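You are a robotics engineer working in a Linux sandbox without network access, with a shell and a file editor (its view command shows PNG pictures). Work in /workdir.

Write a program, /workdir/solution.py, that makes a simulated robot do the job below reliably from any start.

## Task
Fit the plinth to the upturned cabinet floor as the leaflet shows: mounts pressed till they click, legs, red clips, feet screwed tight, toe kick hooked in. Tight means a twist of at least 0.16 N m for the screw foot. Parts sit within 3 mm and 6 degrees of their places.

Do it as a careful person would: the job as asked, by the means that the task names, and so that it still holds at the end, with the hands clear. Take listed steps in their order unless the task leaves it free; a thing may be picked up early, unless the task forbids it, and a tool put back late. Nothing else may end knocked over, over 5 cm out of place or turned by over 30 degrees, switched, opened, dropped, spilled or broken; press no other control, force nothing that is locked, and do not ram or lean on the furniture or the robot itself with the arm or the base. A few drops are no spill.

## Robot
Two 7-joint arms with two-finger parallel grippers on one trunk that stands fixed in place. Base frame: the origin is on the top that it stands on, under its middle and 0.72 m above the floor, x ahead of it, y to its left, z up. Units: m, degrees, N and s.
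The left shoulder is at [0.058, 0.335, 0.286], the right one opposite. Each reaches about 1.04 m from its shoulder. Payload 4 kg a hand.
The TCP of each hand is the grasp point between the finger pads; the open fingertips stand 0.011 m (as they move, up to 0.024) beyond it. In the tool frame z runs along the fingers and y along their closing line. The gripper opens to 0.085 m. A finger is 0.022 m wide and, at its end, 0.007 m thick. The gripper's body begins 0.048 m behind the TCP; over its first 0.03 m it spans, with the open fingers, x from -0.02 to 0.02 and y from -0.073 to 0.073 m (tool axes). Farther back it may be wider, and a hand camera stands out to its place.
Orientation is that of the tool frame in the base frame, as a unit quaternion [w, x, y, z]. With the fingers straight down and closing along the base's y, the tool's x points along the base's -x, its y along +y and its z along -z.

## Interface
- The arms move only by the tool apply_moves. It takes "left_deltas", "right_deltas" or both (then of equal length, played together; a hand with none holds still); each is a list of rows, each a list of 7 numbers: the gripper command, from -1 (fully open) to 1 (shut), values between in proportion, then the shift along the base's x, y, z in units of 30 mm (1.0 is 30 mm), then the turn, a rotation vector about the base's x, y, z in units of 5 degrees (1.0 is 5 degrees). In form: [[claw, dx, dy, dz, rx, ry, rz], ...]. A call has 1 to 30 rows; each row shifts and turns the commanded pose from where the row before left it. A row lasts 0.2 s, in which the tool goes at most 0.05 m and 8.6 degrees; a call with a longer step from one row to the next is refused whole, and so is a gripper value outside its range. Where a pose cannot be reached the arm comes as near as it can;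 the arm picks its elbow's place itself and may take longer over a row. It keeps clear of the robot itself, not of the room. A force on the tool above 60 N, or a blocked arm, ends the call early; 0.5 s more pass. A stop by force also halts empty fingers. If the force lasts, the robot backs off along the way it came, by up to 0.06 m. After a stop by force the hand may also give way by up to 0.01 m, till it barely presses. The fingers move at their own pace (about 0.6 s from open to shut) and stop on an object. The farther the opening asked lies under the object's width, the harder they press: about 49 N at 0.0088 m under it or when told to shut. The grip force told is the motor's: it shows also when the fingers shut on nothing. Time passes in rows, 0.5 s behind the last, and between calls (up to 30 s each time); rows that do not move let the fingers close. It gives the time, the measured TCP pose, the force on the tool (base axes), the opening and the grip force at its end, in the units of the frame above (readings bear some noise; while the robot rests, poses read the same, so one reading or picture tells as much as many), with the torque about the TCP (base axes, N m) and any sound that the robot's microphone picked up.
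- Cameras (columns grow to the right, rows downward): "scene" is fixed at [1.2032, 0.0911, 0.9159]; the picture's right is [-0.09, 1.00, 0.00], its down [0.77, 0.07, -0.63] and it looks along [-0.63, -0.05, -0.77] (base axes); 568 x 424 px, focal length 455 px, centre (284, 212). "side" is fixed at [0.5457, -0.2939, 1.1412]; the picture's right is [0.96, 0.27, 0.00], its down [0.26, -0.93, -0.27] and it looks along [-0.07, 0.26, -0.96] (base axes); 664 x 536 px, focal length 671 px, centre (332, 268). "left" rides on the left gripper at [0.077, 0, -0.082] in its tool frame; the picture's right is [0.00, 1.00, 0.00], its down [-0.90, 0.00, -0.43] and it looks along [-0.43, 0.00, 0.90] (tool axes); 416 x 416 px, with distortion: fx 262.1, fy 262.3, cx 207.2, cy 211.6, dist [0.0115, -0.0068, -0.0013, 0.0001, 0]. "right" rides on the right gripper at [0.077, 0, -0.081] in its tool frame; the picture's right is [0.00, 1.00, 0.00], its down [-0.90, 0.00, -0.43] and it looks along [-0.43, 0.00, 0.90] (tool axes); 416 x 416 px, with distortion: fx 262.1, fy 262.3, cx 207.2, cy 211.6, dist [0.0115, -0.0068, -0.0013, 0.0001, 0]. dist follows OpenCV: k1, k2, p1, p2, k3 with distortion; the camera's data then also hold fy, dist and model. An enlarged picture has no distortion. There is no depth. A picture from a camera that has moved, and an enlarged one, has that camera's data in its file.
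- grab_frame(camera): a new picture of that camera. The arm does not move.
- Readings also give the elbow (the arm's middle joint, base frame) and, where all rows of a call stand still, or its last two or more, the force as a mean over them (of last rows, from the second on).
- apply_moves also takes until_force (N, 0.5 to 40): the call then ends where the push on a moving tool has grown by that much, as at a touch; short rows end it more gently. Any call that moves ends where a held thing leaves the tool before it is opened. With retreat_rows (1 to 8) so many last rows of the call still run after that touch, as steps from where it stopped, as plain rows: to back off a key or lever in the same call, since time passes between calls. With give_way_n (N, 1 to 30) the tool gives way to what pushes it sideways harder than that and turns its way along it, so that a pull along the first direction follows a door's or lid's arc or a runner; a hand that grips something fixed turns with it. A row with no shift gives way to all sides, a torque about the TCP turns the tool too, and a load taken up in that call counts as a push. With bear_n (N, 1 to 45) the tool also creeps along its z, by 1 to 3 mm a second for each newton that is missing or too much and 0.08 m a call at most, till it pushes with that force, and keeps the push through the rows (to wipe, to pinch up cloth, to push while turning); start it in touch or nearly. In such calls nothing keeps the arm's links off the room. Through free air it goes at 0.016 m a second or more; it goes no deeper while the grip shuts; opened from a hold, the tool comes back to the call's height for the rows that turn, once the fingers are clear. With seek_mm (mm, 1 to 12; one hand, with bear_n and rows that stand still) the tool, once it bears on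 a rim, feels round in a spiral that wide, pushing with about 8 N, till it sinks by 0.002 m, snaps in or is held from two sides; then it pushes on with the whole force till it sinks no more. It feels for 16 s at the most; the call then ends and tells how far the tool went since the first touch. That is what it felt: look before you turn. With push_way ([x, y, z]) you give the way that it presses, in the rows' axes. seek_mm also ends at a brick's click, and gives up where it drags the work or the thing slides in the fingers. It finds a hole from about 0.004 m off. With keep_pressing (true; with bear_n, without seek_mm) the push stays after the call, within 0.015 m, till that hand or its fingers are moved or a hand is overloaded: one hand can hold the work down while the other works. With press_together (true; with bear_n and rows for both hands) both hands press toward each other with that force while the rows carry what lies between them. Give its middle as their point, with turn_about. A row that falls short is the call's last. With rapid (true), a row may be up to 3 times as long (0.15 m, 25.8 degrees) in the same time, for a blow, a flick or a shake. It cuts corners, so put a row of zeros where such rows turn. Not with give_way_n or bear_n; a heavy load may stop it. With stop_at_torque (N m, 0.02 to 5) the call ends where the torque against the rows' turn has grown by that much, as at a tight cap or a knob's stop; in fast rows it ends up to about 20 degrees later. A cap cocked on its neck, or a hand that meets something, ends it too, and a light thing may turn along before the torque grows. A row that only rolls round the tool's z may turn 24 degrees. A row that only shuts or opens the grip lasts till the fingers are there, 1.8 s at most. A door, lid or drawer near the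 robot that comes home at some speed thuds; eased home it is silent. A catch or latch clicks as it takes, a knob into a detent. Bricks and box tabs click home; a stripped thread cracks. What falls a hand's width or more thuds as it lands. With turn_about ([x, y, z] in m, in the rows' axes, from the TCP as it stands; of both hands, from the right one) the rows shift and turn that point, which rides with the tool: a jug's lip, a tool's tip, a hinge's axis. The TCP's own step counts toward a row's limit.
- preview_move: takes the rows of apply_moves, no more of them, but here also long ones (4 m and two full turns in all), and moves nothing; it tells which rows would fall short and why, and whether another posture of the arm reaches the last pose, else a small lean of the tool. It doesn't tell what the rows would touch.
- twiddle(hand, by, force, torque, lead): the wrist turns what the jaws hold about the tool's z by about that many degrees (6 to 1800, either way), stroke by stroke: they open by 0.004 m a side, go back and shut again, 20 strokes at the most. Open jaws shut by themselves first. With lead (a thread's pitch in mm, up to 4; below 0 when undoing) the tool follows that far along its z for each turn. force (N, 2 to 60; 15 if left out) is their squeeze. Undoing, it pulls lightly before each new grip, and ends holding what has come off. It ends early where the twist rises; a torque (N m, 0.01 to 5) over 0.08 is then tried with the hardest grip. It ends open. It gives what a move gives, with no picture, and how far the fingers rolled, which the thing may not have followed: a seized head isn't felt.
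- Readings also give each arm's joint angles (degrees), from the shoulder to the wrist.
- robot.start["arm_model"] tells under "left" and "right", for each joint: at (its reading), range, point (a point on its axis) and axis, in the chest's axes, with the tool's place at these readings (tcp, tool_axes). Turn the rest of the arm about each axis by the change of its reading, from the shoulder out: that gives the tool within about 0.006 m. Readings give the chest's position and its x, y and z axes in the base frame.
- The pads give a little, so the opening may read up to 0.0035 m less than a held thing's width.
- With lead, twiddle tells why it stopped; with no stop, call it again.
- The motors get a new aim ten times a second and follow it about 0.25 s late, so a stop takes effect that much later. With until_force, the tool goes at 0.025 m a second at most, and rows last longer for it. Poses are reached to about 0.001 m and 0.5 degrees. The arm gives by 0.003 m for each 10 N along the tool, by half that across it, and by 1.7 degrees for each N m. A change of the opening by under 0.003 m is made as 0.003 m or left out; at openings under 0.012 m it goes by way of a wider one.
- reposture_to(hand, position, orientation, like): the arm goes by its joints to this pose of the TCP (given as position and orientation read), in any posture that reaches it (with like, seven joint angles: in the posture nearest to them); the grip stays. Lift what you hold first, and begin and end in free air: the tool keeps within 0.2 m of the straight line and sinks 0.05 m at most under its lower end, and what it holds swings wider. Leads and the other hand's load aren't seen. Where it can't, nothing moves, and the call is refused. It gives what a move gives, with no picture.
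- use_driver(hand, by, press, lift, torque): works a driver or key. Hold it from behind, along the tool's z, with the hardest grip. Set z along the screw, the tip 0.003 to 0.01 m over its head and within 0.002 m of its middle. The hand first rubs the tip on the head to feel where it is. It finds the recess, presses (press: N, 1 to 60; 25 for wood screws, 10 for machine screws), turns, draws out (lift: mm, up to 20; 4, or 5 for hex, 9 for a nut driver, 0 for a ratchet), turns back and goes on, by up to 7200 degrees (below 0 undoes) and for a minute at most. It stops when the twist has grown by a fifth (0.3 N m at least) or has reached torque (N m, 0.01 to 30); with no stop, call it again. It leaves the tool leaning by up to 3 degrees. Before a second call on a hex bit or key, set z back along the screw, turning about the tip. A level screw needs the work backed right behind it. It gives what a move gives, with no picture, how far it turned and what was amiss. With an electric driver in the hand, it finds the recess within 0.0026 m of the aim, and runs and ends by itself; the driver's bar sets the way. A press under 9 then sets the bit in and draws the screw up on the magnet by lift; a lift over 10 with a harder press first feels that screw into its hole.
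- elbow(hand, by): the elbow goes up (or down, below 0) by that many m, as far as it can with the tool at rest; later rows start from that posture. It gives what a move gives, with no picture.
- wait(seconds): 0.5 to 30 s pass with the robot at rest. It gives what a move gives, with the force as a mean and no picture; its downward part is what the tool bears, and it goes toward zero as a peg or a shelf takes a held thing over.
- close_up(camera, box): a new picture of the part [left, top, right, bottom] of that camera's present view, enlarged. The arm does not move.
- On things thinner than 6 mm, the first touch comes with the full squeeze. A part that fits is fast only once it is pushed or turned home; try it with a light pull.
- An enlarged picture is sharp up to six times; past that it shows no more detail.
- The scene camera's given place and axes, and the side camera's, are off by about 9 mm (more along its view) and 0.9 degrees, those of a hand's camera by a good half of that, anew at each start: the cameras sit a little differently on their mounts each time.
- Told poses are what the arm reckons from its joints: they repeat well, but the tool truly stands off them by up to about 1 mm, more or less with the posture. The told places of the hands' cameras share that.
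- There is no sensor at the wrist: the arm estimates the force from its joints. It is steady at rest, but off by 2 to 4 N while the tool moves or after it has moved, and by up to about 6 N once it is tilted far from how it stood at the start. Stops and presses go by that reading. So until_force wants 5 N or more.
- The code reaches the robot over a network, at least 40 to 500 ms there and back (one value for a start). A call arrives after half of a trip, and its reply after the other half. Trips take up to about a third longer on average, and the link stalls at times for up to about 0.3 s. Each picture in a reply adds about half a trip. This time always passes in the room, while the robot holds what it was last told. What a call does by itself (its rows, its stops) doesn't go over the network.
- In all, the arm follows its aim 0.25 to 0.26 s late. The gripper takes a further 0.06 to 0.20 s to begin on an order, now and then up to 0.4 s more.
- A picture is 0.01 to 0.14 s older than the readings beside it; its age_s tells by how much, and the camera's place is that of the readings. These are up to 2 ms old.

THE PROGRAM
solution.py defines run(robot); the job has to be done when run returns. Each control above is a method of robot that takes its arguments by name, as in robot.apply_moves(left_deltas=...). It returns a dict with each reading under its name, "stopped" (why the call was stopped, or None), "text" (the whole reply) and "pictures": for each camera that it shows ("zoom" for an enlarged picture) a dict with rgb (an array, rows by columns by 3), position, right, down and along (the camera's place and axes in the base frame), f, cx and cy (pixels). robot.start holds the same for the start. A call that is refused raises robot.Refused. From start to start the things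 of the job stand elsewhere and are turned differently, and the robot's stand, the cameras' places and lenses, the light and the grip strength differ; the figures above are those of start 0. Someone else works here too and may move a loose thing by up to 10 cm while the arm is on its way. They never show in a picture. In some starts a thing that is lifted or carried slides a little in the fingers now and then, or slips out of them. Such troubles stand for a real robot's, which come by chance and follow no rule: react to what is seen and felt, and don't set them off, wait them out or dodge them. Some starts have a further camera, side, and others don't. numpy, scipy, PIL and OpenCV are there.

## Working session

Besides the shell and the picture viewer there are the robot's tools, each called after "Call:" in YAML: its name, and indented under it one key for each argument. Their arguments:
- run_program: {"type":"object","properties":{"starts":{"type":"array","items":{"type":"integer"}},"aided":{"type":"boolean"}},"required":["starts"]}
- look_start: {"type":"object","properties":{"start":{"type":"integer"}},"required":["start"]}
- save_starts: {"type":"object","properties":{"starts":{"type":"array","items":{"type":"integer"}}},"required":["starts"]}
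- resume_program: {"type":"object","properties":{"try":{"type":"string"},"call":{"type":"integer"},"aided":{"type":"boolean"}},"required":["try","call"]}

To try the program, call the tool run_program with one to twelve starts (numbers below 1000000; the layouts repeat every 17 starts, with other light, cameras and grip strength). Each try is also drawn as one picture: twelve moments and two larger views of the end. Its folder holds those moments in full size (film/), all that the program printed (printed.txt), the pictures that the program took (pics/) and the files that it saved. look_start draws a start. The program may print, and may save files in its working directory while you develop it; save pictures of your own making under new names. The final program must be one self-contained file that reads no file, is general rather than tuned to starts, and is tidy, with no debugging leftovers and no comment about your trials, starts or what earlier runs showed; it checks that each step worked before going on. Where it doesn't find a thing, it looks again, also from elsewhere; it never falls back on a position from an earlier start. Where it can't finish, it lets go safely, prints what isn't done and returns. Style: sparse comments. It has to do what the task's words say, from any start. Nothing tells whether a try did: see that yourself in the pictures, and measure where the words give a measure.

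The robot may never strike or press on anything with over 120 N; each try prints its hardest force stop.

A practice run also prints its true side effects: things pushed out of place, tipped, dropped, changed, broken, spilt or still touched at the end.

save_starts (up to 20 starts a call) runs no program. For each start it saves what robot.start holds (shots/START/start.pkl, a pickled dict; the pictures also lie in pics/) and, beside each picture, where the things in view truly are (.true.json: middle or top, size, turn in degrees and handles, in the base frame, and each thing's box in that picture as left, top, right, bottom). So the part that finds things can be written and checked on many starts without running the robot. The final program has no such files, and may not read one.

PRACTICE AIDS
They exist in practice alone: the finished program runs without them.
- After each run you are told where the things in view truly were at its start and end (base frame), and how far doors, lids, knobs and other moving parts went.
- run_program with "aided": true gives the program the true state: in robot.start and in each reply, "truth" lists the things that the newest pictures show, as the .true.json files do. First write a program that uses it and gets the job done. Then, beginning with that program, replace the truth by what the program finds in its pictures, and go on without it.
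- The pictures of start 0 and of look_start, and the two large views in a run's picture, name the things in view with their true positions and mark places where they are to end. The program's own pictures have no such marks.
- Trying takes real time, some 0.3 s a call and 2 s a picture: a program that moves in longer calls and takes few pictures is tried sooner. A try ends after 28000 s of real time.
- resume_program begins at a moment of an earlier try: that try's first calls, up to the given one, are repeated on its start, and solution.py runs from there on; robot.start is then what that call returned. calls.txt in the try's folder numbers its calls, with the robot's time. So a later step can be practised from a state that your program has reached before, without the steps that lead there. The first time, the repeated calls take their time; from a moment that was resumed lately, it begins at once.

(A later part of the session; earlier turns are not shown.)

```bash
cd /workdir && cat src/g_arm.py src/h_floor.py
```

```text
# ---------------------------------------------------------------- cameras and arms

def camera_pose(picture):
    axes = np.column_stack([picture[k] for k in ("right", "down", "along")])
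    return pose(picture["position"], Rotation.from_matrix(axes).as_matrix())


class Camera:
    """A fixed camera, or one that rides on an arm; mount is its pose as measured."""

    def __init__(self, rig, name, arm=None):
        picture = rig.robot.start["pictures"][name]
        self.rig, self.name, self.arm = rig, name, arm
        self.told = inv(arm.T) @ camera_pose(picture) if arm else camera_pose(picture)
        self.mount = self.told
        self.f, self.centre = picture["f"], np.array([picture["cx"], picture["cy"]])
        self.size = np.array(picture["rgb"].shape[1::-1])

    def enlarge(self, low, high):
        box = [int(v) for v in (*low, *high)]
        return self.rig.call("close_up", camera=self.name, box=box)["pictures"]["zoom"]

    def view(self, picture):
        tool = np.eye(4)
        if self.arm:
            tool = pose(self.arm.T[:3, 3], camera_pose(picture)[:3, :3] @ self.told[:3, :3].T)
        view = View(picture, self, tool)
        view.hands = [(hand(arm.width).shape, arm.T) for arm in self.rig.arms]
        view.links = np.vstack([spheres for arm in self.rig.arms for spheres in arm.links(arm.q)[:2]])
        return view

    def close_up(self, points):
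        """A picture enlarged to just hold the points."""
        q = place(inv((self.arm.T if self.arm else np.eye(4)) @ self.mount), points)
        pixels = self.f * q[:, :2] / np.maximum(q[:, 2:], 0.02) + self.centre
        low, high = np.clip(pixels.min(0), 0, self.size), np.clip(pixels.max(0), 0, self.size)
        side = int(np.clip(1.1 * (high - low).max() + 16, 80, self.size.min()))
        low = np.clip((low + high - side) // 2, 0, self.size - side)
        return self.view(self.enlarge(low, low + side))

    def panorama(self, tiles=2):
        """The whole view, put together from enlarged tiles."""
        size, span = self.size * tiles, self.size // tiles + 4
        whole = {"f": self.f * tiles, "cx": self.centre[0] * tiles, "cy": self.centre[1] * tiles}
        rgb = np.zeros((size[1], size[0], 3), np.uint8)
        for cell in itertools.product(range(tiles), repeat=2):
            low = np.array(cell) * (self.size - span) // (tiles - 1)
            tile = self.enlarge(low, low + span)
            s = whole["f"] / tile["f"]
            warp = np.array([[s, 0, whole["cx"] - 0.5 - s * (tile["cx"] - 0.5)],
                             [0, s, whole["cy"] - 0.5 - s * (tile["cy"] - 0.5)]])
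            (u0, v0), (u1, v1) = np.array(cell) * self.size, (np.array(cell) + 1) * self.size
            rgb[v0:v1, u0:u1] = cv2.warpAffine(tile["rgb"], warp, tuple(size), flags=cv2.INTER_CUBIC,
                                               borderMode=cv2.BORDER_REPLICATE)[v0:v1, u0:u1]
        return self.view({**tile, **whole, "rgb": rgb})


class Arm(Chain):
    LEVERS = np.radians([0.8, 0.8, 0.6, 0.6, 0.35, 0.35, 0.17])

    def __init__(self, rig, side):
        start = rig.robot.start
        points = start["arm_model"][side]["point"]
        super().__init__(np.add(start["chest position"], (*points[0][:2], points[1][2])))
        self.rig, self.side = rig, side
        self.load = self.grip = self.held = None
        self.read(start)
        self.claw, self.aim = -1.0, self.T
        self.camera = Camera(rig, side, self)
        column = np.array([rod(50, 0, 335, *self.shoulder[:2] / MM)])
        self.column = Body(column, shape=outline(column))

    def read(self, reply):
        if f"{self.side}_position" in reply:
            w, x, y, z = reply[f"{self.side}_orientation"]
            self.T = pose(reply[f"{self.side}_position"], Rotation.from_quat([x, y, z, w]).as_matrix())
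            self.q = self.signs * reply[f"{self.side}_joint angles"]
            self.width = reply[f"{self.side}_grip_width"]
            self.force = np.array(reply[f"{self.side}_wrist_force"])
            if self.load:
                self.load.T = self.T @ self.grip

    @property
    def holding(self):
        return self.load is not None and abs(self.width - self.held) < 0.004 + 0.1 * self.held

    @property
    def other(self):
        return next(arm for arm in self.rig.arms if arm is not self)

    # ---- where the arm has room

    def links(self, q):
        """Spheres along the upper arm, those beyond it up to the gripper, and the tool pose."""
        elbow, wrist, T = self.forward(q)

        def along(a, b, shares, r):
            centres = a[..., None, :] + np.array(shares)[:, None] * (b - a)[..., None, :]
            return np.concatenate([centres, np.full(centres.shape[:-1] + (1,), r)], -1)

        upper = along(self.shoulder + 0 * elbow, elbow, np.linspace(0.2, 1, 8), 0.062)
        lower = np.concatenate([along(elbow, wrist, np.linspace(0.15, 1, 7), 0.056),
                                along(wrist, T[..., :3, 3], (0.13, 0.26, 0.39, 0.5), 0.052)], -2)
        return upper, lower, T

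    def bodies(self, q=None):
        """This arm as an obstacle."""
        upper, lower, T = self.links(self.q if q is None else q)
        spheres = np.vstack([upper, lower])
        return [Body(np.column_stack([spheres[:, :3], np.zeros((len(spheres), 4)), spheres[:, 3] + 0.01])),
                Body(hand(self.width).solids, T)] + ([Body(self.load.solids, T @ self.grip)] if self.load else [])

    def link_room(self, q, bodies):
        upper, lower, T = self.links(q)
        fist = carried(T, np.array([(0, 0, -0.08, 0.07), (0.07, 0, -0.1, 0.03), (0.05, 0, -0.17, 0.045)]))
        far = np.concatenate([lower[..., 4:, :], fist], -2)
        fold = np.linalg.norm(far[..., None, :3] - upper[..., None, :5, :3], axis=-1) - far[..., 3:] - 0.062
        return np.minimum.reduce([clearance(bodies, np.concatenate([upper, lower], -2)) - 0.005,
                                  clearance([self.column], lower) - 0.005, fold.min((-1, -2))])

    def room(self, q, bodies):
        """The least gap of the arm, as it is gripping now, in each posture."""
        spheres = hand(self.width).balls
        if self.load:
            spheres = np.vstack([spheres, carried(self.grip, self.load.kind.balls)])
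        return np.minimum(self.link_room(q, bodies),
                          clearance(bodies + [self.column], carried(self.forward(q)[2], spheres)))

    def posture(self, poses, bodies, near=None):
        """Cost and joint angles of the best posture that goes through these tool poses in a row."""
        q, strain = self.postures(np.asarray(poses))
        cost = strain.max(0) + np.where((abs(np.diff(q, axis=0)) < 45).all((0, 2)), 0, np.inf)
        if near is not None:
            cost = cost + np.nan_to_num(abs(q[0] - near).max(-1)) / 150
        some = np.flatnonzero(np.isfinite(cost))
        if not len(some):
            return np.inf, None
        cost = cost[some] + cramp(self.link_room(q[:, some], bodies).min(0), 0.025)
        return cost.min(), q[0, some[cost.argmin()]] if np.isfinite(cost.min()) else None

    def passable(self, a, b, bodies):
        """Whether the straight way between two postures is clear, high enough and, with a load, over the bench."""
        steps = int(np.linalg.norm((b - a) * self.LEVERS) / 0.012) + 3
        q = np.linspace(a, b, steps)
        gaps = self.room(q, bodies)
        T = self.forward(q)[2]
        tips = place(T, self.grip[:3, 3][None] if self.load else np.zeros((1, 3)))[:, 0]
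        away = np.linalg.norm(tips - tips[[0, -1], None], axis=-1)
        least = np.minimum((gaps[[0, -1], None] + 0.25 * away).min(0), 0.02) - 0.002
        lowest = np.minimum((tips[[0, -1], 2, None] + 0.25 * away).min(0), 0.13) - 0.012
        if self.load:
            inland = place(inv(self.rig.jig), tips)[:, 1] - BENCH[0, 1]
            gaps[inland < min(inland[0], inland[-1], 0.11) - 0.02] = -1
        return bool((gaps >= least).all() and (tips[:, 2] >= lowest).all())

    def nearest(self, T, q):
        """The posture for a tool pose that is most like another; that one if there is none."""
        options, strain = self.postures(T)
        cost = strain + np.nan_to_num(abs(options - q).max(-1)) / 10
        return options[cost.argmin()] if np.isfinite(cost.min()) else q

    def route(self, goal, bodies):
        """Postures to go through on the way to the goal, or None."""
        if self.passable(self.q, goal, bodies):
            return [goal]
        random = np.random.default_rng(self.rig.calls)
        nodes = [self.q, goal]
        line = np.linspace(self.q, goal, 4)
        tools = self.forward(line)[2]
        for q, T, p in zip(line, tools, np.linspace(tools[0, :3, 3], tools[-1, :3, 3], 4)):
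            nodes += [self.nearest(pose(p + rise * Z, T[:3, :3]), q) for rise in (0.04, 0.1, 0.2)]
        for q, T in zip(line[[0, -1]], tools[[0, -1]]):
            for p in np.linspace(T[:3, 3], self.shoulder * (1, 0.3, 1) + 0.4 * X, 4)[1:]:
                q = self.nearest(pose(p, T[:3, :3]), q)
                nodes.append(q)
        known = {(0, 1): False}
        for extra in (0, 60, 150):
            fresh = self.q + random.uniform(0, 1, (extra, 1)) * (goal - self.q) + random.normal(0, 1, (extra, 7)) * (
                20, 20, 20, 20, 20, 20, 45) - (0, 15, 0, 0, 0, 0, 0)
            nodes += list(fresh[np.isfinite(self.strain(fresh))]) if extra else []
            gaps = self.room(np.array(nodes), bodies)
            times = abs(np.array(nodes)[:, None] - nodes).max(-1) / 20 + 1.5
            times += 4 * np.maximum(self.forward(np.array(nodes))[2][:, 2, 3] - 0.2, 0)
            queue, done = [(times[0, 1], 0.0, [0])], set()
            while queue:
                _, spent, way = heapq.heappop(queue)
                edge = tuple(way[-2:])
                if way[-1] in done:
                    continue
                if len(way) > 1 and edge not in known:
                    known[edge] = self.passable(nodes[edge[0]], nodes[edge[1]], bodies)
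                if len(way) > 1 and not known[edge]:
                    continue
                if way[-1] == 1:
                    return [nodes[k] for k in way[1:]]
                done.add(way[-1])
                for k in range(1, len(nodes)):
                    if k not in done and (k == 1 or gaps[k] > 0.012):
                        cost = spent + times[way[-1], k]
                        heapq.heappush(queue, (cost + times[k, 1] * (k != 1), cost, way + [k]))
        return None

    # ---- moving

    def rows(self, rows, end, **options):
        """Plays rows that take the commanded pose to the end; tells why they stopped early, if they did."""
        rows = [[self.claw, *map(float, row)] for row in rows]
        reply = self.rig.call("apply_moves", **{f"{self.side}_deltas": rows}, **options)
        self.aim = self.T if reply["stopped"] else end
        return self.checked(reply)["stopped"]

    def checked(self, reply):
        if self.load and not self.holding:
            raise Trouble(f"the {self.load.kind.name} slipped out of the {self.side} hand")
        return reply

    def slide(self, T, pace=0.04, **options):
        """A straight move, by so much a row."""
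        shift, spin = T[:3, 3] - self.aim[:3, 3], rotvec(T[:3, :3] @ self.aim[:3, :3].T)
        count = int(np.clip(np.ceil(max(np.linalg.norm(shift) / pace, np.linalg.norm(spin) / 6)), 1, 30))
        return self.rows([np.r_[shift / 0.03, spin / 5] / count] * count, T, **options)

    def settle(self):
        """Comes to rest in free air, and takes note if the tool stands off its aim."""
        self.checked(self.rig.call("wait", seconds=0.5))
        if np.linalg.norm(self.T[:3, 3] - self.aim[:3, 3]) > 0.7 * MM or np.linalg.norm(
                rotvec(self.T[:3, :3] @ self.aim[:3, :3].T)) > 0.3:
            self.aim = self.T

    def jaws(self, width):
        self.claw = float(np.clip(1 - 2 * width / FULL_OPEN, -1, 1))
        self.rows([np.zeros(6)], self.aim)

    def swing(self, goal):
        """Goes straight by the joints, in pieces along which the tool strays little."""
        way = self.forward(np.linspace(self.q, goal, 15))[2]
        p = way[:, :3, 3]
        stray = np.linalg.norm(p - np.linspace(p[0], p[-1], 15), axis=1).max()
        if stray > 0.16 or p[:, 2].min() < min(p[0, 2], p[-1, 2]) - 0.035:
            self.swing((self.q + goal) / 2)
            return self.swing(goal)
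        x, y, z, w = Rotation.from_matrix(way[-1, :3, :3]).as_quat().tolist()
        reply = self.rig.call("reposture_to", hand=self.side, position=p[-1].tolist(), orientation=[w, x, y, z],
                              like=(goal * self.signs).tolist())
        self.aim = self.T if reply["stopped"] else way[-1]
        if self.checked(reply)["stopped"]:
            raise Trouble(f"the {self.side} arm was stopped on its way: {reply['stopped']}")

    def go(self, goal):
        way = self.route(goal, self.rig.obstacles(self) + self.other.bodies())
        if way is None:
            raise Trouble(f"no clear way for the {self.side} arm")
        for q in way:
            self.swing(q)
        self.settle()

    def park(self):
        """Out to its own side, clear of the work and of the other arm."""
        home = pose(self.shoulder + (0.32, 0.24 * self.out, 0.13), turn(Z, 180 + 35 * self.out) @ DOWN)
        if np.linalg.norm(self.T[:3, 3] - home[:3, 3]) > 0.02:
            options = [(*self.posture([home @ pose(R=turn(Z, a))], self.rig.obstacles(self), self.q), a)
                       for a in range(-120, 121, 30)]
            self.go(min(options, key=lambda option: option[0] + abs(option[2]) / 200)[1])


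def cramp(gap, wanted):
    """The cost of a gap that is smaller than wanted."""
    return np.where(gap > 0, 3 * np.maximum(1 - gap / wanted, 0) ** 2, np.inf)


def ranked(bounds, weigh, most=None):
    """Options from the cheapest up; weigh(k) gives (cost, plan), and the cost is never under bounds[k]."""
    waiting = []
    for k in np.argsort(bounds, kind="stable")[:np.isfinite(bounds).sum()][:most]:
        while waiting and waiting[0][0] <= bounds[k] + 0.1:
            yield heapq.heappop(waiting)[::2]
        cost, plan = weigh(k)
        if np.isfinite(cost):
            heapq.heappush(waiting, (cost, k, plan))
    yield from (option[::2] for option in sorted(waiting))


def cheapest(bounds, weigh, most=None):
    return next(ranked(bounds, weigh, most), (np.inf, None))


class Rig:
    """The robot and what is known of the things round it."""

    def __init__(self, robot):
        self.robot = robot
        self.calls = 0
        self.heard = []
        self.arms = [Arm(self, side) for side in ("left", "right")]
        self.fixed = [Camera(self, name) for name in ("scene", "side") if name in robot.start["pictures"]]
        mast = np.array([rod(48, 0, 70), rod(32, 70, 90), slab(-102, 69, -26, 26, 84, 112), rod(22, 110, 1200)])
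        self.mast = Body(mast + (0, 0, 0, 0, 0, 0, 0, 0.004), shape=outline(mast))
        self.behind = [Body([slab(-600, 0, -22, 22, 110, 1200)]), Body([slab(-900, -350, -1500, 1500, 0, 1500)])]
        self.fixtures = [Body([slab(150, 1500, -1000, 1000, 0, 200)])]
        self.jig = None
        self.parts = []
        self.failures = []

    def call(self, name, **arguments):
        try:
            reply = getattr(self.robot, name)(**arguments)
        except self.robot.Refused as refusal:
            raise Trouble(f"{name} was refused: {refusal}") from None
        finally:
            self.calls += 1
        for arm in self.arms:
            arm.read(reply)
        if reply.get("heard"):
            self.heard.append(str(reply["heard"]))
        return reply

    def obstacles(self, arm=None, but=()):
        spared = (*but, *(one.load for one in self.arms))
        columns = [one.column for one in self.arms if one is not arm]
        return self.fixtures + [self.mast] + self.behind + columns + [part for part in self.parts if part not in spared]

    def shunned(self, arm, tools):
        """A cost for tool poses that are like those in which this arm has failed."""
        cost = np.zeros(len(tools))
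        for one, T in self.failures:
            alike = np.sum(tools[:, :3, :3] * T[:3, :3], (1, 2)) > 1 + 2 * np.cos(np.radians(25))
            cost += 2.0 * (one is arm) * (alike & (np.linalg.norm(tools[:, :3, 3] - T[:3, 3], axis=1) < 0.02))
        return cost

    def known(self, but=()):
        """The things that may hide a part."""
        bodies = self.fixtures + [self.mast] + [arm.column for arm in self.arms] + self.parts
        return [body for body in bodies if body.shape and body not in but]

    def viewpoint(self, arm, spots, distance, earlier):
        """The cost and posture for seeing the spots well, and otherwise than the earlier views."""
        middle = spots.mean(0)
        ways = np.array([turn(Z, a) @ turn(Y, b) @ Z for b in (12, 27, 42, 57) for a in range(0, 360, 30)])
        busy = arm.other.bodies() if arm.other.load else []
        eyes = middle + distance * ways
        lines = np.linspace(spots, eyes[:, None], 12, axis=2)[:, :, 1:]
        blockers = [(body.shape, body.T) for body in self.known() if not isinstance(body, Part) or body.kind is KICK]
        hidden = np.mean([hidden_from(eye, spots, blockers) for eye in eyes] | (
            clearance(busy[:2], np.pad(lines, [(0, 0)] * 3 + [(0, 1)])) < 0), 1)
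        for view in earlier:
            hidden += np.maximum(1 - angle(ways, view.eye - middle) / 45, 0) ** 2
        aimed = np.array([pose(middle + distance * way, align(Z, way) @ turn(Z, roll) @ DOWN @ turn(X, -9))
                          for way in ways for roll in range(0, 360, 30)])
        tools = aimed @ inv(arm.camera.mount)
        bounds = 12 * np.repeat(hidden, 12) + (angle(tools[:, :3, 2], -Z) / 40) ** 2
        for view in earlier:
            if view.camera is arm.camera:
                bounds += np.maximum(1 - angle(tools[:, :3, 0], view.tool[:3, 0]) / 90, 0) ** 2 * 3
        bodies = self.obstacles(arm) + busy

        def weigh(k):
            cost, q = arm.posture([tools[k]], bodies, arm.q)
            return cost + bounds[k] + (0 if q is None else cramp(arm.room(q, bodies) - 0.01, 0.02)), q

        return cheapest(bounds + arm.postures(tools)[1].min(-1), weigh, 400)

    def look(self, spots, distance, earlier=(), arms=None, tiles=2):
        """A new view of the spots by whichever hand's camera gets there best."""
        options = [(*self.viewpoint(arm, spots, distance, earlier), arm) for arm in arms or self.arms if not arm.load]
        cost, q, arm = min(options, key=lambda option: option[0])
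        if not np.isfinite(cost):
            raise Trouble("no place to look from")
        if not arm.other.load:
            arm.other.park()
        arm.go(q)
        if arm.claw > -1:
            arm.jaws(FULL_OPEN)
        return arm.camera.panorama(tiles) if tiles > 1 else arm.camera.close_up(spots)
# ---------------------------------------------------------------- the floor, and the cameras measured by it

def grid(xs, ys, z=0.0):
    x, y = np.meshgrid(xs, ys)
    return np.stack([x, y, np.full(x.shape, z)], -1)


def dark_spots(view, middle, reach):
    """Round dark spots of a hole's size in the plane of the floor."""
    steps = np.arange(-reach, reach, MM)
    plane = grid(middle[0] + steps, middle[1] + steps, FLOOR_TOP)
    pixels = view.project(plane)
    grey = view.sample(pixels).mean(2)
    ground = cv2.medianBlur(grey.astype(np.uint8), 21) + 1.0
    dark = 1 - grey / ground
    inside = ((pixels > 4) & (pixels < view.size - 5)).all(-1)
    count, _, stats, centres = cv2.connectedComponentsWithStats(((dark > 0.33) & inside).astype(np.uint8))
    spots = []
    for (_, _, w, h, area), centre in zip(stats[1:], centres[1:]):
        u, v = centre.round().astype(int)
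        if 25 < area < 95 and max(w, h) < 14 and area > 0.55 * w * h and 9 < min(u, v) and max(u, v) < len(steps) - 10:
            patch = np.s_[v - 9:v + 10, u - 9:u + 10]
            radius = np.linalg.norm(plane[patch] - plane[v, u], axis=-1)
            if inside[patch].all() and dark[patch][radius > 0.008].max() < 0.25:
                weight = np.clip(dark[patch] / dark[patch].max() - 0.25, 0, 0.4) * (radius < 0.008)
                spots.append(np.tensordot(weight, plane[patch], 2) / weight.sum())
    return np.reshape(spots, (-1, 3))


def match_holes(spots, near=None):
    """The floor's pose that puts most holes on spots, and the pairs (hole, spot)."""
    best = (0, None, [])
    spans = np.linalg.norm(spots[:, None] - spots, axis=-1)
    for a, b in itertools.combinations(range(len(HOLES)), 2):
        span = np.linalg.norm(HOLES[b] - HOLES[a])
        for i, j in np.argwhere(abs(spans - span) < 0.002 + 0.07 * span):
            R = turn(Z, heading(spots[j] - spots[i]) - heading(HOLES[b] - HOLES[a]))
            T = pose((spots[i] + spots[j] - R @ (HOLES[a] + HOLES[b])) / 2, R)
            if near is not None and (angle(R[:, 0], near[:3, 0]) > 5
                                     or np.linalg.norm(T[:3, 3] - near[:3, 3]) > 0.045):
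                continue
            holes = spots[i] + (HOLES - HOLES[a]) @ R.T * spans[i, j] / span
            misses = np.linalg.norm(holes[:, None] - spots, axis=-1)
            merit = np.maximum(1 - (misses.min(1) / 0.008) ** 2, 0).sum()
            if merit > best[0]:
                best = merit, T, [(k, misses[k].argmin()) for k in np.flatnonzero(misses.min(1) < 0.007)]
    return best[1:]


def find_floor(view):
    """The jig's pose, or None; the holes lie nearer to the floor's back edge than to its front."""
    T, pairs = match_holes(dark_spots(view, (0.55, 0), 0.55))
    if len(pairs) < 6:
        return None

    def colours(T, ys):
        points = place(T, grid(np.r_[-150:-115:5, 120:155:5] * MM, np.multiply(ys, MM), FLOOR_TOP).reshape(-1, 3))
        return np.log(view.sample(view.project(points)) + 5)

    middle = np.median(colours(T, (-10, 10, 30)), 0)
    options = T, T @ pose((0, 0.02, 0), turn(Z, 180))
    return min(options, key=lambda T: np.linalg.norm(colours(T, (-98, -94, -90)) - middle, axis=1).mean())


def calibrate(views, jig):
    """Fits the jig's pose and the cameras' mounts to the holes; gives the pose and each view's count."""
    cameras = list(dict.fromkeys(view.camera for view in views))
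    sightings = []
    for view in views:
        spots = dark_spots(view, jig[:3, 3], 0.23)
        pairs = match_holes(spots, jig)[1] if len(spots) else []
        holes, found = np.array(pairs if len(pairs) >= 4 else np.zeros((0, 2)), int).T
        sightings.append((HOLES[holes], (view.project(spots[found]) - view.centre) / view.f))

    def unpack(x):
        mounts = [camera.told @ pose(v[:3] * MM, Rotation.from_rotvec(v[3:], degrees=True).as_matrix())
                  for camera, v in zip(cameras, x[3:].reshape(-1, 6))]
        return jig @ pose((*x[:2] * MM, 0), turn(Z, x[2])), dict(zip(cameras, mounts))

    def misses(x):
        T, mounts = unpack(x)
        found = [0.3 * (x[3:].reshape(-1, 6) / (5, 5, 5, 0.6, 0.6, 0.6)).ravel()]
        for view, (holes, rays) in zip(views, sightings):
            q = place(inv(view.tool @ mounts[view.camera]) @ T, holes)
            found.append((q[:, :2] - rays * q[:, 2:]).ravel() / MM * (1 if view.camera.arm else 0.6))
        return np.concatenate(found)

    x = least_squares(misses, np.zeros(3 + 6 * len(cameras))).x
    T, mounts = unpack(least_squares(misses, x, loss="soft_l1", f_scale=0.5).x)
    for camera in cameras:
        camera.mount = mounts[camera]
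    for view in views:
        view.T = view.tool @ view.camera.mount
    return T, [len(holes) for holes, _ in sightings]
```

```bash
cd /workdir && cat src/i_find.py src/j_plan.py
```

```text
# ---------------------------------------------------------------- finding things by their colour and outline

def best(options):
    return max(options, key=lambda option: option[0])


def support(jig, points):
    """The height of the jig or the bench under each point."""
    over = (abs(place(inv(jig), points)[..., None, :2] - JIG[:, :2]) < JIG[:, 3:5]).all(-1)
    return (over * (JIG[:, 2] + JIG[:, 5])).max(-1)


def balance(views, jig):
    """Notes for each camera how the jig's brown board looks in it."""
    points = place(jig, grid(np.arange(-0.43, 0.43, 0.01), np.arange(-0.13, 0.15, 0.01), 0.014).reshape(-1, 3))
    points = points[support(jig, points) < 0.015]
    for camera in {view.camera for view in views}:
        colours = [view.sample(view.project(points))[view.shows(points)] for view in views if view.camera is camera]
        camera.board = np.median(np.log(np.concatenate(colours) + 4), 0)


class Search:
    """Views in which the known things are masked, so that what is left of a colour is a part."""

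    def __init__(self, views, jig, known):
        self.views, self.jig = views, jig
        self.ground = Body(JIG, jig, JIG_SHAPE)
        self.known, self.clear, self.plain = [], {}, {}
        for view in views:
            self.clear[view] = np.full(view.size[::-1], 255, np.uint8)
            u, v = (np.arange(0, n, 4) + 1.5 for n in view.size)
            under = place(inv(jig), view.on_plane(grid(u, v)[..., :2], 0))[..., :2]
            bench = ((under > BENCH[0]) & (under < BENCH[1])).all(-1)
            self.plain[view] = cv2.resize(np.where(bench, 255, 50).astype(np.uint8), tuple(view.size))
            for shape, T in view.hands:
                self.mask(view, shape, T, 0.003)
            for *centre, r in view.links[view.depth(view.links[:, :3]) > 0.1]:
                cv2.circle(self.clear[view], view.project(np.array(centre)).astype(int),
                           int(r * view.f / view.depth(np.array(centre))), 0, -1)
        for body in known:
            self.add(body)

    def mask(self, view, shape, T, rim):
        covered = np.zeros_like(self.clear[view])
        view.paint(covered, shape, T, 1)
        side = 1 + 2 * round(rim * view.f / max(view.depth(T[:3, 3]), 0.1))
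        self.clear[view][cv2.dilate(covered, np.ones((side, side))) > 0] = 0

    def add(self, body):
        self.known.append(body)
        for view in self.views:
            self.mask(view, body.shape, body.T, 0.001 if isinstance(body, Part) else 0.003)

    @property
    def blockers(self):
        return [(body.shape, body.T) for body in self.known + [self.ground]]

    def evidence(self, view, colour, points):
        """For and against the colour at each point (1 to -1), and how well the view can tell."""
        uv = view.project(points)
        clear = view.sample(uv, self.clear[view]) / 255 * view.frames(points)
        votes = view.sample(uv, view.colours[colour]) / 127.5 - 1
        return clear * np.where(votes > 0, votes * view.sample(uv, self.plain[view]) / 255, votes), clear

    def seed(self, kind, heights, low, high, spent):
        """The place between two corners where most views agree on the kind's colour, or None."""
        flat = place(self.jig, grid(*[np.arange(a, b, 0.004) for a, b in zip(low, high)]))
        options = [(0.06 * 0.003 / kind.grain, None)]
        for height in heights:
            points = flat + (support(self.jig, flat) + height)[..., None] * Z
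            votes, clear = np.moveaxis([self.evidence(view, kind.colour, points) for view in self.views], 1, 0)
            agreed = np.clip((votes.sum(0) + np.minimum(votes, 0).sum(0) - 0.9) / (clear.sum(0) / 2 + 0.1), 0, 1)
            for point in spent:
                agreed[np.linalg.norm(points - point, axis=-1) < 0.7 * kind.shape.radius] = 0
            for body in self.known:
                agreed[agreed > 0] *= distance(body.solids, place(inv(body.T), points[agreed > 0])) > 0.003
            agreed = cv2.GaussianBlur(agreed, (0, 0), 1100 * kind.grain)
            options.append((agreed.max(), points.reshape(-1, 3)[agreed.argmax()]))
        return best(options)[1]

    def nearest(self, kind, middle):
        """The few views that show most of the kind's colour round the middle."""
        disc = kind.shape.radius * grid(*[np.linspace(-0.5, 0.5, 11)] * 2).reshape(-1, 3)
        worth = {view: np.maximum(self.evidence(view, kind.colour, middle + disc @ align(Z, middle - view.eye).T)[0], 0)
                 .mean() / np.sqrt(np.linalg.norm(middle - view.eye)) for view in self.views}
        return sorted((view for view in worth if worth[view] > 0.3 * max(worth.values())), key=worth.get)[-5:]

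    def guesses(self, kind, middle, views, count=9, reach=9):
        """The poses near the middle whose outlines best cover the colour in all views."""
        steps = np.arange(-reach, reach + 1)
        moves = np.array(list(itertools.product(steps, repeat=3)))
        moves = moves[np.linalg.norm(moves, axis=1) <= reach]
        half = int(1.1 * kind.shape.radius / kind.grain) + 1
        side, total = 2 * half + 1, 0.0
        skin = (kind.shape.skin[0] / kind.grain - 0.45 * unit(kind.shape.skin[1])).astype(np.float32)
        fine = (np.arange(3 * (side + 2 * reach)) - 1) / 3 - half - reach
        for view in views:
            R = align(Z, middle - view.eye)
            votes, clear = self.evidence(view, kind.colour, middle + kind.grain * grid(fine, fine) @ R.T)
            patch = cv2.resize((votes - 0.05 * (1 - clear)).astype(np.float32), (side + 2 * reach,) * 2,
                               interpolation=cv2.INTER_AREA)
            windows = np.lib.stride_tricks.sliding_window_view(patch, (side, side)).reshape(-1, side * side)
            x, y, z = np.moveaxis((R.T @ kind.attitudes).astype(np.float32) @ skin.T, 1, 0)
            scale = 1 / (1 + z * np.float32(kind.grain / np.linalg.norm(middle - view.eye)))
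            u, v = (np.clip(w * scale + (half + 0.5), 0, side - 1).astype(np.int32) for w in (x, y))
            outlines = np.zeros((len(u), side * side), np.float32)
            np.put_along_axis(outlines, v * side + u, 1, 1)
            du, dv = np.round(moves @ R[:, :2]).astype(int).T + reach
            total = total + (outlines @ windows.T)[:, dv * len(steps) + du]
        lowest = (kind.attitudes[:, 2] @ kind.shape.corners.T).min(1)[:, None] + middle[2] + kind.grain * moves[:, 2]
        level = support(self.jig, middle + kind.shape.radius * grid((-0.6, 0, 0.6), (-0.6, 0, 0.6))).max()
        total -= 0.1 * abs(total.max()) * np.clip((lowest - level) / kind.grain - 1, 0, 3)
        total[lowest < -1.5 * kind.grain] = -np.inf
        ranked = np.argsort(-total.max(1))
        tilts = np.digitize(angle(kind.attitudes[ranked, :, 2], Z), (12, 45, 80, 100, 168))
        found = []
        for k in [*ranked[np.unique(tilts, return_index=True)[1]], *ranked[:300]]:
            T = pose(middle + kind.grain * moves[total[k].argmax()], kind.attitudes[k])
            if len(found) < count and all(kind.apart(T, other)[1] > 25 for other in found):
                found.append(T)
        return found

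    def borders(self, colour, view, points, along, out, reach):
        """Looks across the outline for where the colour ends."""
        offsets = np.linspace(-reach, reach, 21)
        votes, _ = self.evidence(view, colour, points[:, None] + offsets[:, None] * out[:, None])
        inside = np.cumsum(votes - 0.5 * offsets / reach, 1)
        step = inside.argmax(1)
        sure = np.clip(2 * inside.max(1) - inside[:, -1] - 6, 0, 10) / 10
        return out, -(offsets[step] + reach / 20), sure * out.any(1) / (1 + (1.5 * offsets[step] / reach) ** 2)

    def judge(self, kind, T, views):
        """Merit of a pose, the shares of its colour and outline that are there, and the views' worth."""
        shape, (points, areas) = kind.shape, kind.shape.skin
        gain = seen = worth = edges = rim = rim_found = 0.0
        for view in views:
            eye = place(inv(T), view.eye)
            shown = np.maximum(np.einsum("ni,ni->n", unit(eye - points), areas), 0)
            shown[shown > 0] *= ~shape.covers(eye, points[shown > 0])
            votes, clear = self.evidence(view, kind.colour, place(T, points))
            open_air = shown * ~hidden_from(view.eye, place(T, points), [(JIG_SHAPE, self.jig)])
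            gain, seen = gain + open_air @ (votes * kind.signs), seen + open_air @ clear
            worth += open_air @ clear / shown.sum()
            some, along, out = in_sight(shape, T, view, self.blockers)
            if len(some) > 3:
                slack = kind.grain / 8 + 0.6 * view.depth(T[:3, 3]) / view.f
                _, misfit, weight = view.edges(some, along, 2 * slack)
                found = weight * np.exp(-(misfit / slack) ** 2)
                edges += (found - 0.25).sum() * shape.spacing * kind.grain / 2
                rim, rim_found = rim + out.any(1).sum(), rim_found + found[out.any(1)].sum()
        return gain + edges, gain / max(seen, 1e-9), rim_found / max(rim, 1), worth

    def gap(self, kind, T):
        """How far a pose floats over all that could bear it, or sinks into the board or the bench."""
        points = place(T, kind.shape.corners)
        spheres = np.column_stack([points, np.zeros(len(points))])
        sunk = -distance(JIG[1:2], place(inv(self.jig), points)).min()
        return max(clearance(self.known + [self.ground], spheres), -points[:, 2].min(), 2 * sunk)

    def weigh(self, kind, T, views):
        merit = self.judge(kind, T, views)[0]
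        doubt = 0 if kind is LEAFLET else np.clip(self.gap(kind, T) / kind.grain - 1, 0, 5) / 10
        return merit - doubt * abs(merit), kind, T

    def settle(self, kind, T, views):
        """The merit, kind and pose after fitting to the colour and then to the edges."""
        scale, stiffness = kind.grain / 0.003, None
        if kind in (LEAFLET, KICK):
            level = np.median(support(self.jig, place(T, kind.balls[:, :3]))) if kind is KICK else 0.006
            T = shifted(T, (level - place(T, kind.shape.corners)[:, 2].min()) * Z)
            stiffness = firm((300, 300, 0.1), (0.05, 0.05, 100))
        T = fit(kind.shape, T, views, self.blockers, np.multiply((10, 8, 6, 4, 3), scale), stiffness,
                functools.partial(self.borders, kind.colour))
        up = max((*T[:3, :3].T, *-T[:3, :3].T), key=lambda axis: axis[2])
        starts = [T] + [pose(T[:3, 3], align(up, Z) @ T[:3, :3])] * bool(2 < angle(up, Z) < 20)
        reaches = np.multiply((3, 2, 1.5, 1, 0.7), scale ** 0.7)
        return best(self.weigh(kind, fit(kind.shape, T, views, self.blockers, reaches, stiffness), views) for T in starts)

    def identify(self, kinds, middle):
        views = self.nearest(kinds[0], middle)
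        options = [self.settle(kind, T, views) for kind in kinds for T in self.guesses(kind, middle, views)]
        _, kind, T = best(options)
        for twins in kind.twins:
            options = [self.weigh(kind, fit(kind.shape, T @ twin, self.views, self.blockers), self.views)
                       for twin in (np.eye(4), *twins)]
            T = best(options)[2]
        return kind, T

    def parts(self, kinds, heights, low=BENCH[0], high=(0.64, 0.4), most=14):
        """All parts of these kinds, which share a colour."""
        found, spent = [], []
        while len(found) < most and len(spent) < 6:
            middle = self.seed(kinds[0], heights, low, high, spent)
            if middle is None:
                break
            kind, T = self.identify(kinds, middle)
            _, colour, outline, worth = self.judge(kind, T, self.views)
            if colour > (0.2 if kind is LEAFLET else 0.4) and outline > 0.4 and worth > 0.9:
                found.append(Part(kind, T))
                self.add(found[-1])
            else:
                spent.append(middle)
        return found

    def follow(self, kind, T, stiffness):
        """Refits a part that should be near T: its pose, or None if it is not there, and the views' worth."""
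        scale = (kind.grain / 0.003) ** 0.5
        rough = fit(kind.shape, T, self.views, self.blockers, np.multiply((7, 5, 4, 3), scale), stiffness,
                    functools.partial(self.borders, kind.colour))
        fits = [fit(kind.shape, start, self.views, self.blockers, np.multiply((2.5, 1.5, 1, 1, 0.6, 0.5), scale), stiffness)
                for start in (T, rough)]
        _, colour, outline, worth, found = best((*self.judge(kind, one, self.views), one) for one in fits)
        return kind.nearest(found, T) if colour > 0.3 and outline > 0.4 else None, worth

    def heaps(self, colour, cell=0.016):
        """A mound over each wide patch of this colour on the bench: for a rag, which has no fixed shape."""
        flat = grid(*[np.arange(a - 0.05, b - 0.1, cell) for a, b in BENCH.T], 0.012)
        votes = sum(self.evidence(view, colour, place(self.jig, flat + offset))[0]
                    for view in self.views for offset in cell / 4 * np.array([X, -X, Y, -Y]))
        count, labels, stats, _ = cv2.connectedComponentsWithStats((votes > 1).astype(np.uint8))
        patches = np.zeros(labels.shape, np.uint8)
        for k in range(1, count):
            if stats[k, cv2.CC_STAT_AREA] * cell ** 2 > 0.008:
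                cv2.fillConvexPoly(patches, cv2.convexHull(np.argwhere(labels == k)[:, ::-1]), 1)
        tops = np.minimum(1.7 * cell * cv2.distanceTransform(patches, cv2.DIST_L2, 3), 0.15)
        columns = [(x, y, top / 2, cell / 2, cell / 2, top / 2, 0, 0)
                   for (x, y, _), top in zip(flat[tops > 0], tops[tops > 0])]
        return [Body(columns, self.jig)] if columns else []


def easel(sheet):
    """The leaflet's stand, behind and under its sheet."""
    solids = np.array([slab(-212, 212, -76, 120, 0, 4), slab(-212, 212, 5, 120, 0, 130)])
    return Body(solids, pose(sheet[:3, 3] * (1, 1, 0), turn(Z, heading(sheet[:3, 0]))), outline(solids))
# ---------------------------------------------------------------- choosing grasps

BACK = 0.08
LIFT = 0.08
STEEPEST = {MOUNT: 33, LEG: 63, CLIP: 33, FOOT: 12, KICK: 18}
RESTING, HANDING = 7, 10
CATCH = 180


class Seat:
    """Where a part goes and how far it slides in, with the seats under it and the mouth of their parts (mm)."""

    def __init__(self, kind, T, depth=0, bases=(), mouth=(0, 0, 0), hover=45):
        self.kind, self.T, self.bases, self.mouth = kind, T, bases, np.multiply(mouth, MM)
        self.depth, self.hover = depth * MM, (depth + hover) * MM
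        self.part, self.done = None, False


def backed(tools, by=BACK):
    return tools @ pose(-by * Z)


def tilt(tools):
    return angle(tools[..., :3, 2], -Z)


def peeping(tool, hover):
    """Over the tool's place, and a little aside so that the camera sees past the held part."""
    return shifted(tool, hover * Z - 0.025 * unit(tool[:3, 0] * (1, 1, 0)))


def crowding(tool, width, bodies, spare, rise=0.0):
    """The cost of narrow gaps as the hand comes in along its axis, spare wider a side, and goes up shut."""
    coming = carried(np.array([backed(tool, by) for by in (0, 0.02, 0.045, BACK)]), hand(width + 2 * spare).balls)
    going = carried(shifted(tool, np.arange(0, rise + 0.001, 0.025)[:, None] * Z), hand(width).balls)
    return cramp(clearance(bodies, np.vstack([*coming, *going]), 0.005), 0.005)


def reaching(arm, tools, cost):
    """Adds the arm's least strain in each pose to the cost."""
    cost = cost.copy()
    k = np.flatnonzero(np.isfinite(cost))
    if len(k):
        cost[k] += arm.postures(tools[k])[1].min(-1)
    return cost


class Planner:
    """Finds ways to bring a part of one kind to an open seat: at once, by a rest, or by the other hand."""

    def __init__(self, rig, kind, seats, moving=()):
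        self.rig, self.kind, self.known = rig, kind, {}
        self.bodies = {arm: rig.obstacles(arm, moving) for arm in rig.arms}
        low = kind.shape.corners[:, 2].min()
        rests = [Seat(kind, rig.jig @ pose((0, y, FLOOR_TOP - low), turn(Z, a)))
                 for y in (0.01, 0.07, -0.05) for a in range(0, 1 if kind.round else 360 // len(kind.turns), 30)]
        loose = [part for part in rig.obstacles(None, moving) if isinstance(part, Part) and not part.seated]
        self.ways = [[(seat, seat.T @ spin) for seat in some if clearance(loose, carried(seat.T, kind.balls)) > 0.002
                      for spin in kind.turns] for some in (seats, rests)]
        self.least = np.minimum(*(self.leaning(kind.grasps[0], resting) for resting in (False, True)))

    def leaning(self, grasps, resting):
        """The cost of setting a part down with a slanted hand."""
        steepest = 70 if resting else STEEPEST[self.kind]
        return np.where(tilt(grasps) < steepest, 2 * (tilt(grasps) / max(steepest, 30)) ** 2, np.inf) + RESTING * resting

    def put(self, arm, grasp, width, resting=False):
        """The cost, then the seat or rest, the part's pose there and the posture over it."""
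        ways = self.ways[resting]
        tools = np.reshape([goal @ grasp for _, goal in ways], (-1, 4, 4))
        cost = self.leaning(grasp, resting) + self.rig.shunned(arm, tools)

        def weigh(k):
            tool, hover = tools[k], ways[k][0].hover
            narrow = crowding(tool, width, self.bodies[arm], 0.005, hover)
            if np.isinf(narrow) or clearance(self.bodies[arm], carried(peeping(tool, hover), hand(width).balls)) < 0.005:
                return np.inf, None
            rolls = range(0, CATCH + 1, 30) if self.kind is FOOT and not resting else [0]
            more, q = arm.posture([peeping(tool, hover), backed(tool), *(tool @ pose(R=turn(Z, a)) for a in rolls)],
                                  self.bodies[arm], arm.q)
            return cost[k] + narrow + more, (*ways[k], q)

        return cheapest(reaching(arm, tools, cost), weigh)

    def putting(self, arm, g):
        """The cost of setting the part down, on a seat or else on a rest, by one of the kind's grasps."""
        if (arm, g) not in self.known:
            grasp, width = (column[g] for column in self.kind.grasps[:2])
            cost = self.put(arm, grasp, width)[0]
            self.known[arm, g] = min(cost, self.put(arm, grasp, width, True)[0]) if cost > RESTING else cost
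        return self.known[arm, g]

    def takings(self, arm, grasp, width):
        """The grasps and widths by which the other hand could take the part over, the best first."""
        grasps, widths, costs = self.kind.grasps
        aloft = pose(2 * Z)
        theirs = (self.kind.turns[:, None] @ grasps).reshape(-1, 4, 4)
        holder = [Body(hand(width + 2 * spare).solids, aloft @ backed(grasp, by))
                  for spare, by in ((0, 0), (0.005, 0), (0.005, 0.03))]
        apart = np.where(angle(theirs[:, :3, 2], grasp[:3, 2]) > 55, HANDING, np.inf)

        def weigh(k):
            g = k % len(grasps)
            cost = apart[k] + costs[g] + crowding(aloft @ theirs[k], widths[g], holder, 0.006)
            return cost + (self.putting(arm.other, g) if np.isfinite(cost) else 0), (theirs[k], widths[g])

        return ranked(apart + np.tile(costs + self.least, len(self.kind.turns)), weigh)

    def pick(self, parts):
        """The cost, then the best part, arm, tool pose, grasp, width, spare opening and posture to begin with."""
        grasps, widths, costs = self.kind.grasps
        ahead = np.minimum(self.least, HANDING + 1)

        @functools.cache
        def onward(arm, g):
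            cost = self.putting(arm, g)
            if cost > HANDING + 1:
                cost = min(cost, next(self.takings(arm, grasps[g], widths[g]), [np.inf])[0])
            return cost

        def weigh(k):
            _, cost, part, arm, tool, g, spare = options[k]
            cost += crowding(tool, widths[g], self.rig.obstacles(arm, [part]), spare, LIFT)
            if spare > 0.02:
                cost += cramp(clearance([part], carried(tool, hand(FULL_OPEN).balls)), 0.005)
            if np.isinf(cost):
                return np.inf, None
            for by, more in ((BACK, 0), (BACK / 2, 1)):
                strain, q = arm.posture([backed(tool, by), tool, shifted(tool, LIFT * Z)], self.rig.obstacles(arm), arm.q)
                if q is not None:
                    return cost + more + strain + onward(arm, g), (part, arm, tool, grasps[g], widths[g], spare, q)
            return np.inf, None

        found = (np.inf, None)
        for spare, twist, extra in ((0.009, 0, 0), (0.004, 0, 3), (0.03, 22, 14), (0.03, -22, 14),
                                    (0.03, 42, 17), (0.03, -42, 17)):
            options = []
            for part, arm in itertools.product(parts, self.rig.arms) if extra + 1 < found[0] else ():
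                spun = pose(part.T[:3, 3], turn(Z, twist) @ part.T[:3, :3])
                tools = (spun @ self.kind.turns[:, None] @ grasps).reshape(-1, 4, 4)
                some = np.flatnonzero(tilt(tools) < 72)
                tools, g = tools[some], some % len(grasps)
                cost = extra + costs[g] + (tilt(tools) / 50) ** 2 + self.rig.shunned(arm, tools)
                bounds = reaching(arm, tools, cost + ahead[g])
                options += [(bounds[k], cost[k], part, arm, tools[k], g[k], spare)
                            for k in np.flatnonzero(bounds < found[0])]
            found = min(found, cheapest([option[0] for option in options], weigh), key=lambda option: option[0])
        return found

    def meeting(self, arm):
        """The cost of a hand-over, then the other hand's grasp and width, and both arms' postures."""
        grasp = inv(arm.grip)
        found = (np.inf, None)
        for cost, (theirs, width) in itertools.islice(self.takings(arm, grasp, arm.held), 4):
            across = align(grasp[:3, 2] - theirs[:3, 2], -arm.out * Y)
            poses = np.array([pose(place(self.rig.jig, (0, 0.02, z)), turn(Z, a) @ turn(X, b) @ turn(Y, c) @ across)
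                              for z in (0.19, 0.25, 0.32) for a in (0, -30, 30) for b in (0, -30, 30)
                              for c in range(0, 360, 30)])
            costs = cost + 15 * (poses[:, 2, 3] - 0.19) + self.rig.shunned(arm, poses @ grasp)

            def weigh(k):
                mine, other = poses[k] @ grasp, poses[k] @ theirs
                gap = min(clearance(self.bodies[arm], np.vstack([
                    carried(mine, hand(arm.held).balls), carried(poses[k], self.kind.balls)])),
                    clearance(self.bodies[arm.other], carried(other, hand(width + 0.012).balls)))
                first, q = arm.posture([mine, backed(mine)], self.bodies[arm], arm.q)
                if q is None:
                    return np.inf, None
                second, p = arm.other.posture([backed(other), other], self.bodies[arm.other] + arm.bodies(q)[:1],
                                              arm.other.q)
                return costs[k] + cramp(gap - 0.01, 0.02) + first + second, (theirs, width, q, p)

            bounds = reaching(arm, poses @ grasp, reaching(arm.other, poses @ theirs, costs))
            found = min(found, cheapest(bounds, weigh), key=lambda option: option[0])
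        return found
```

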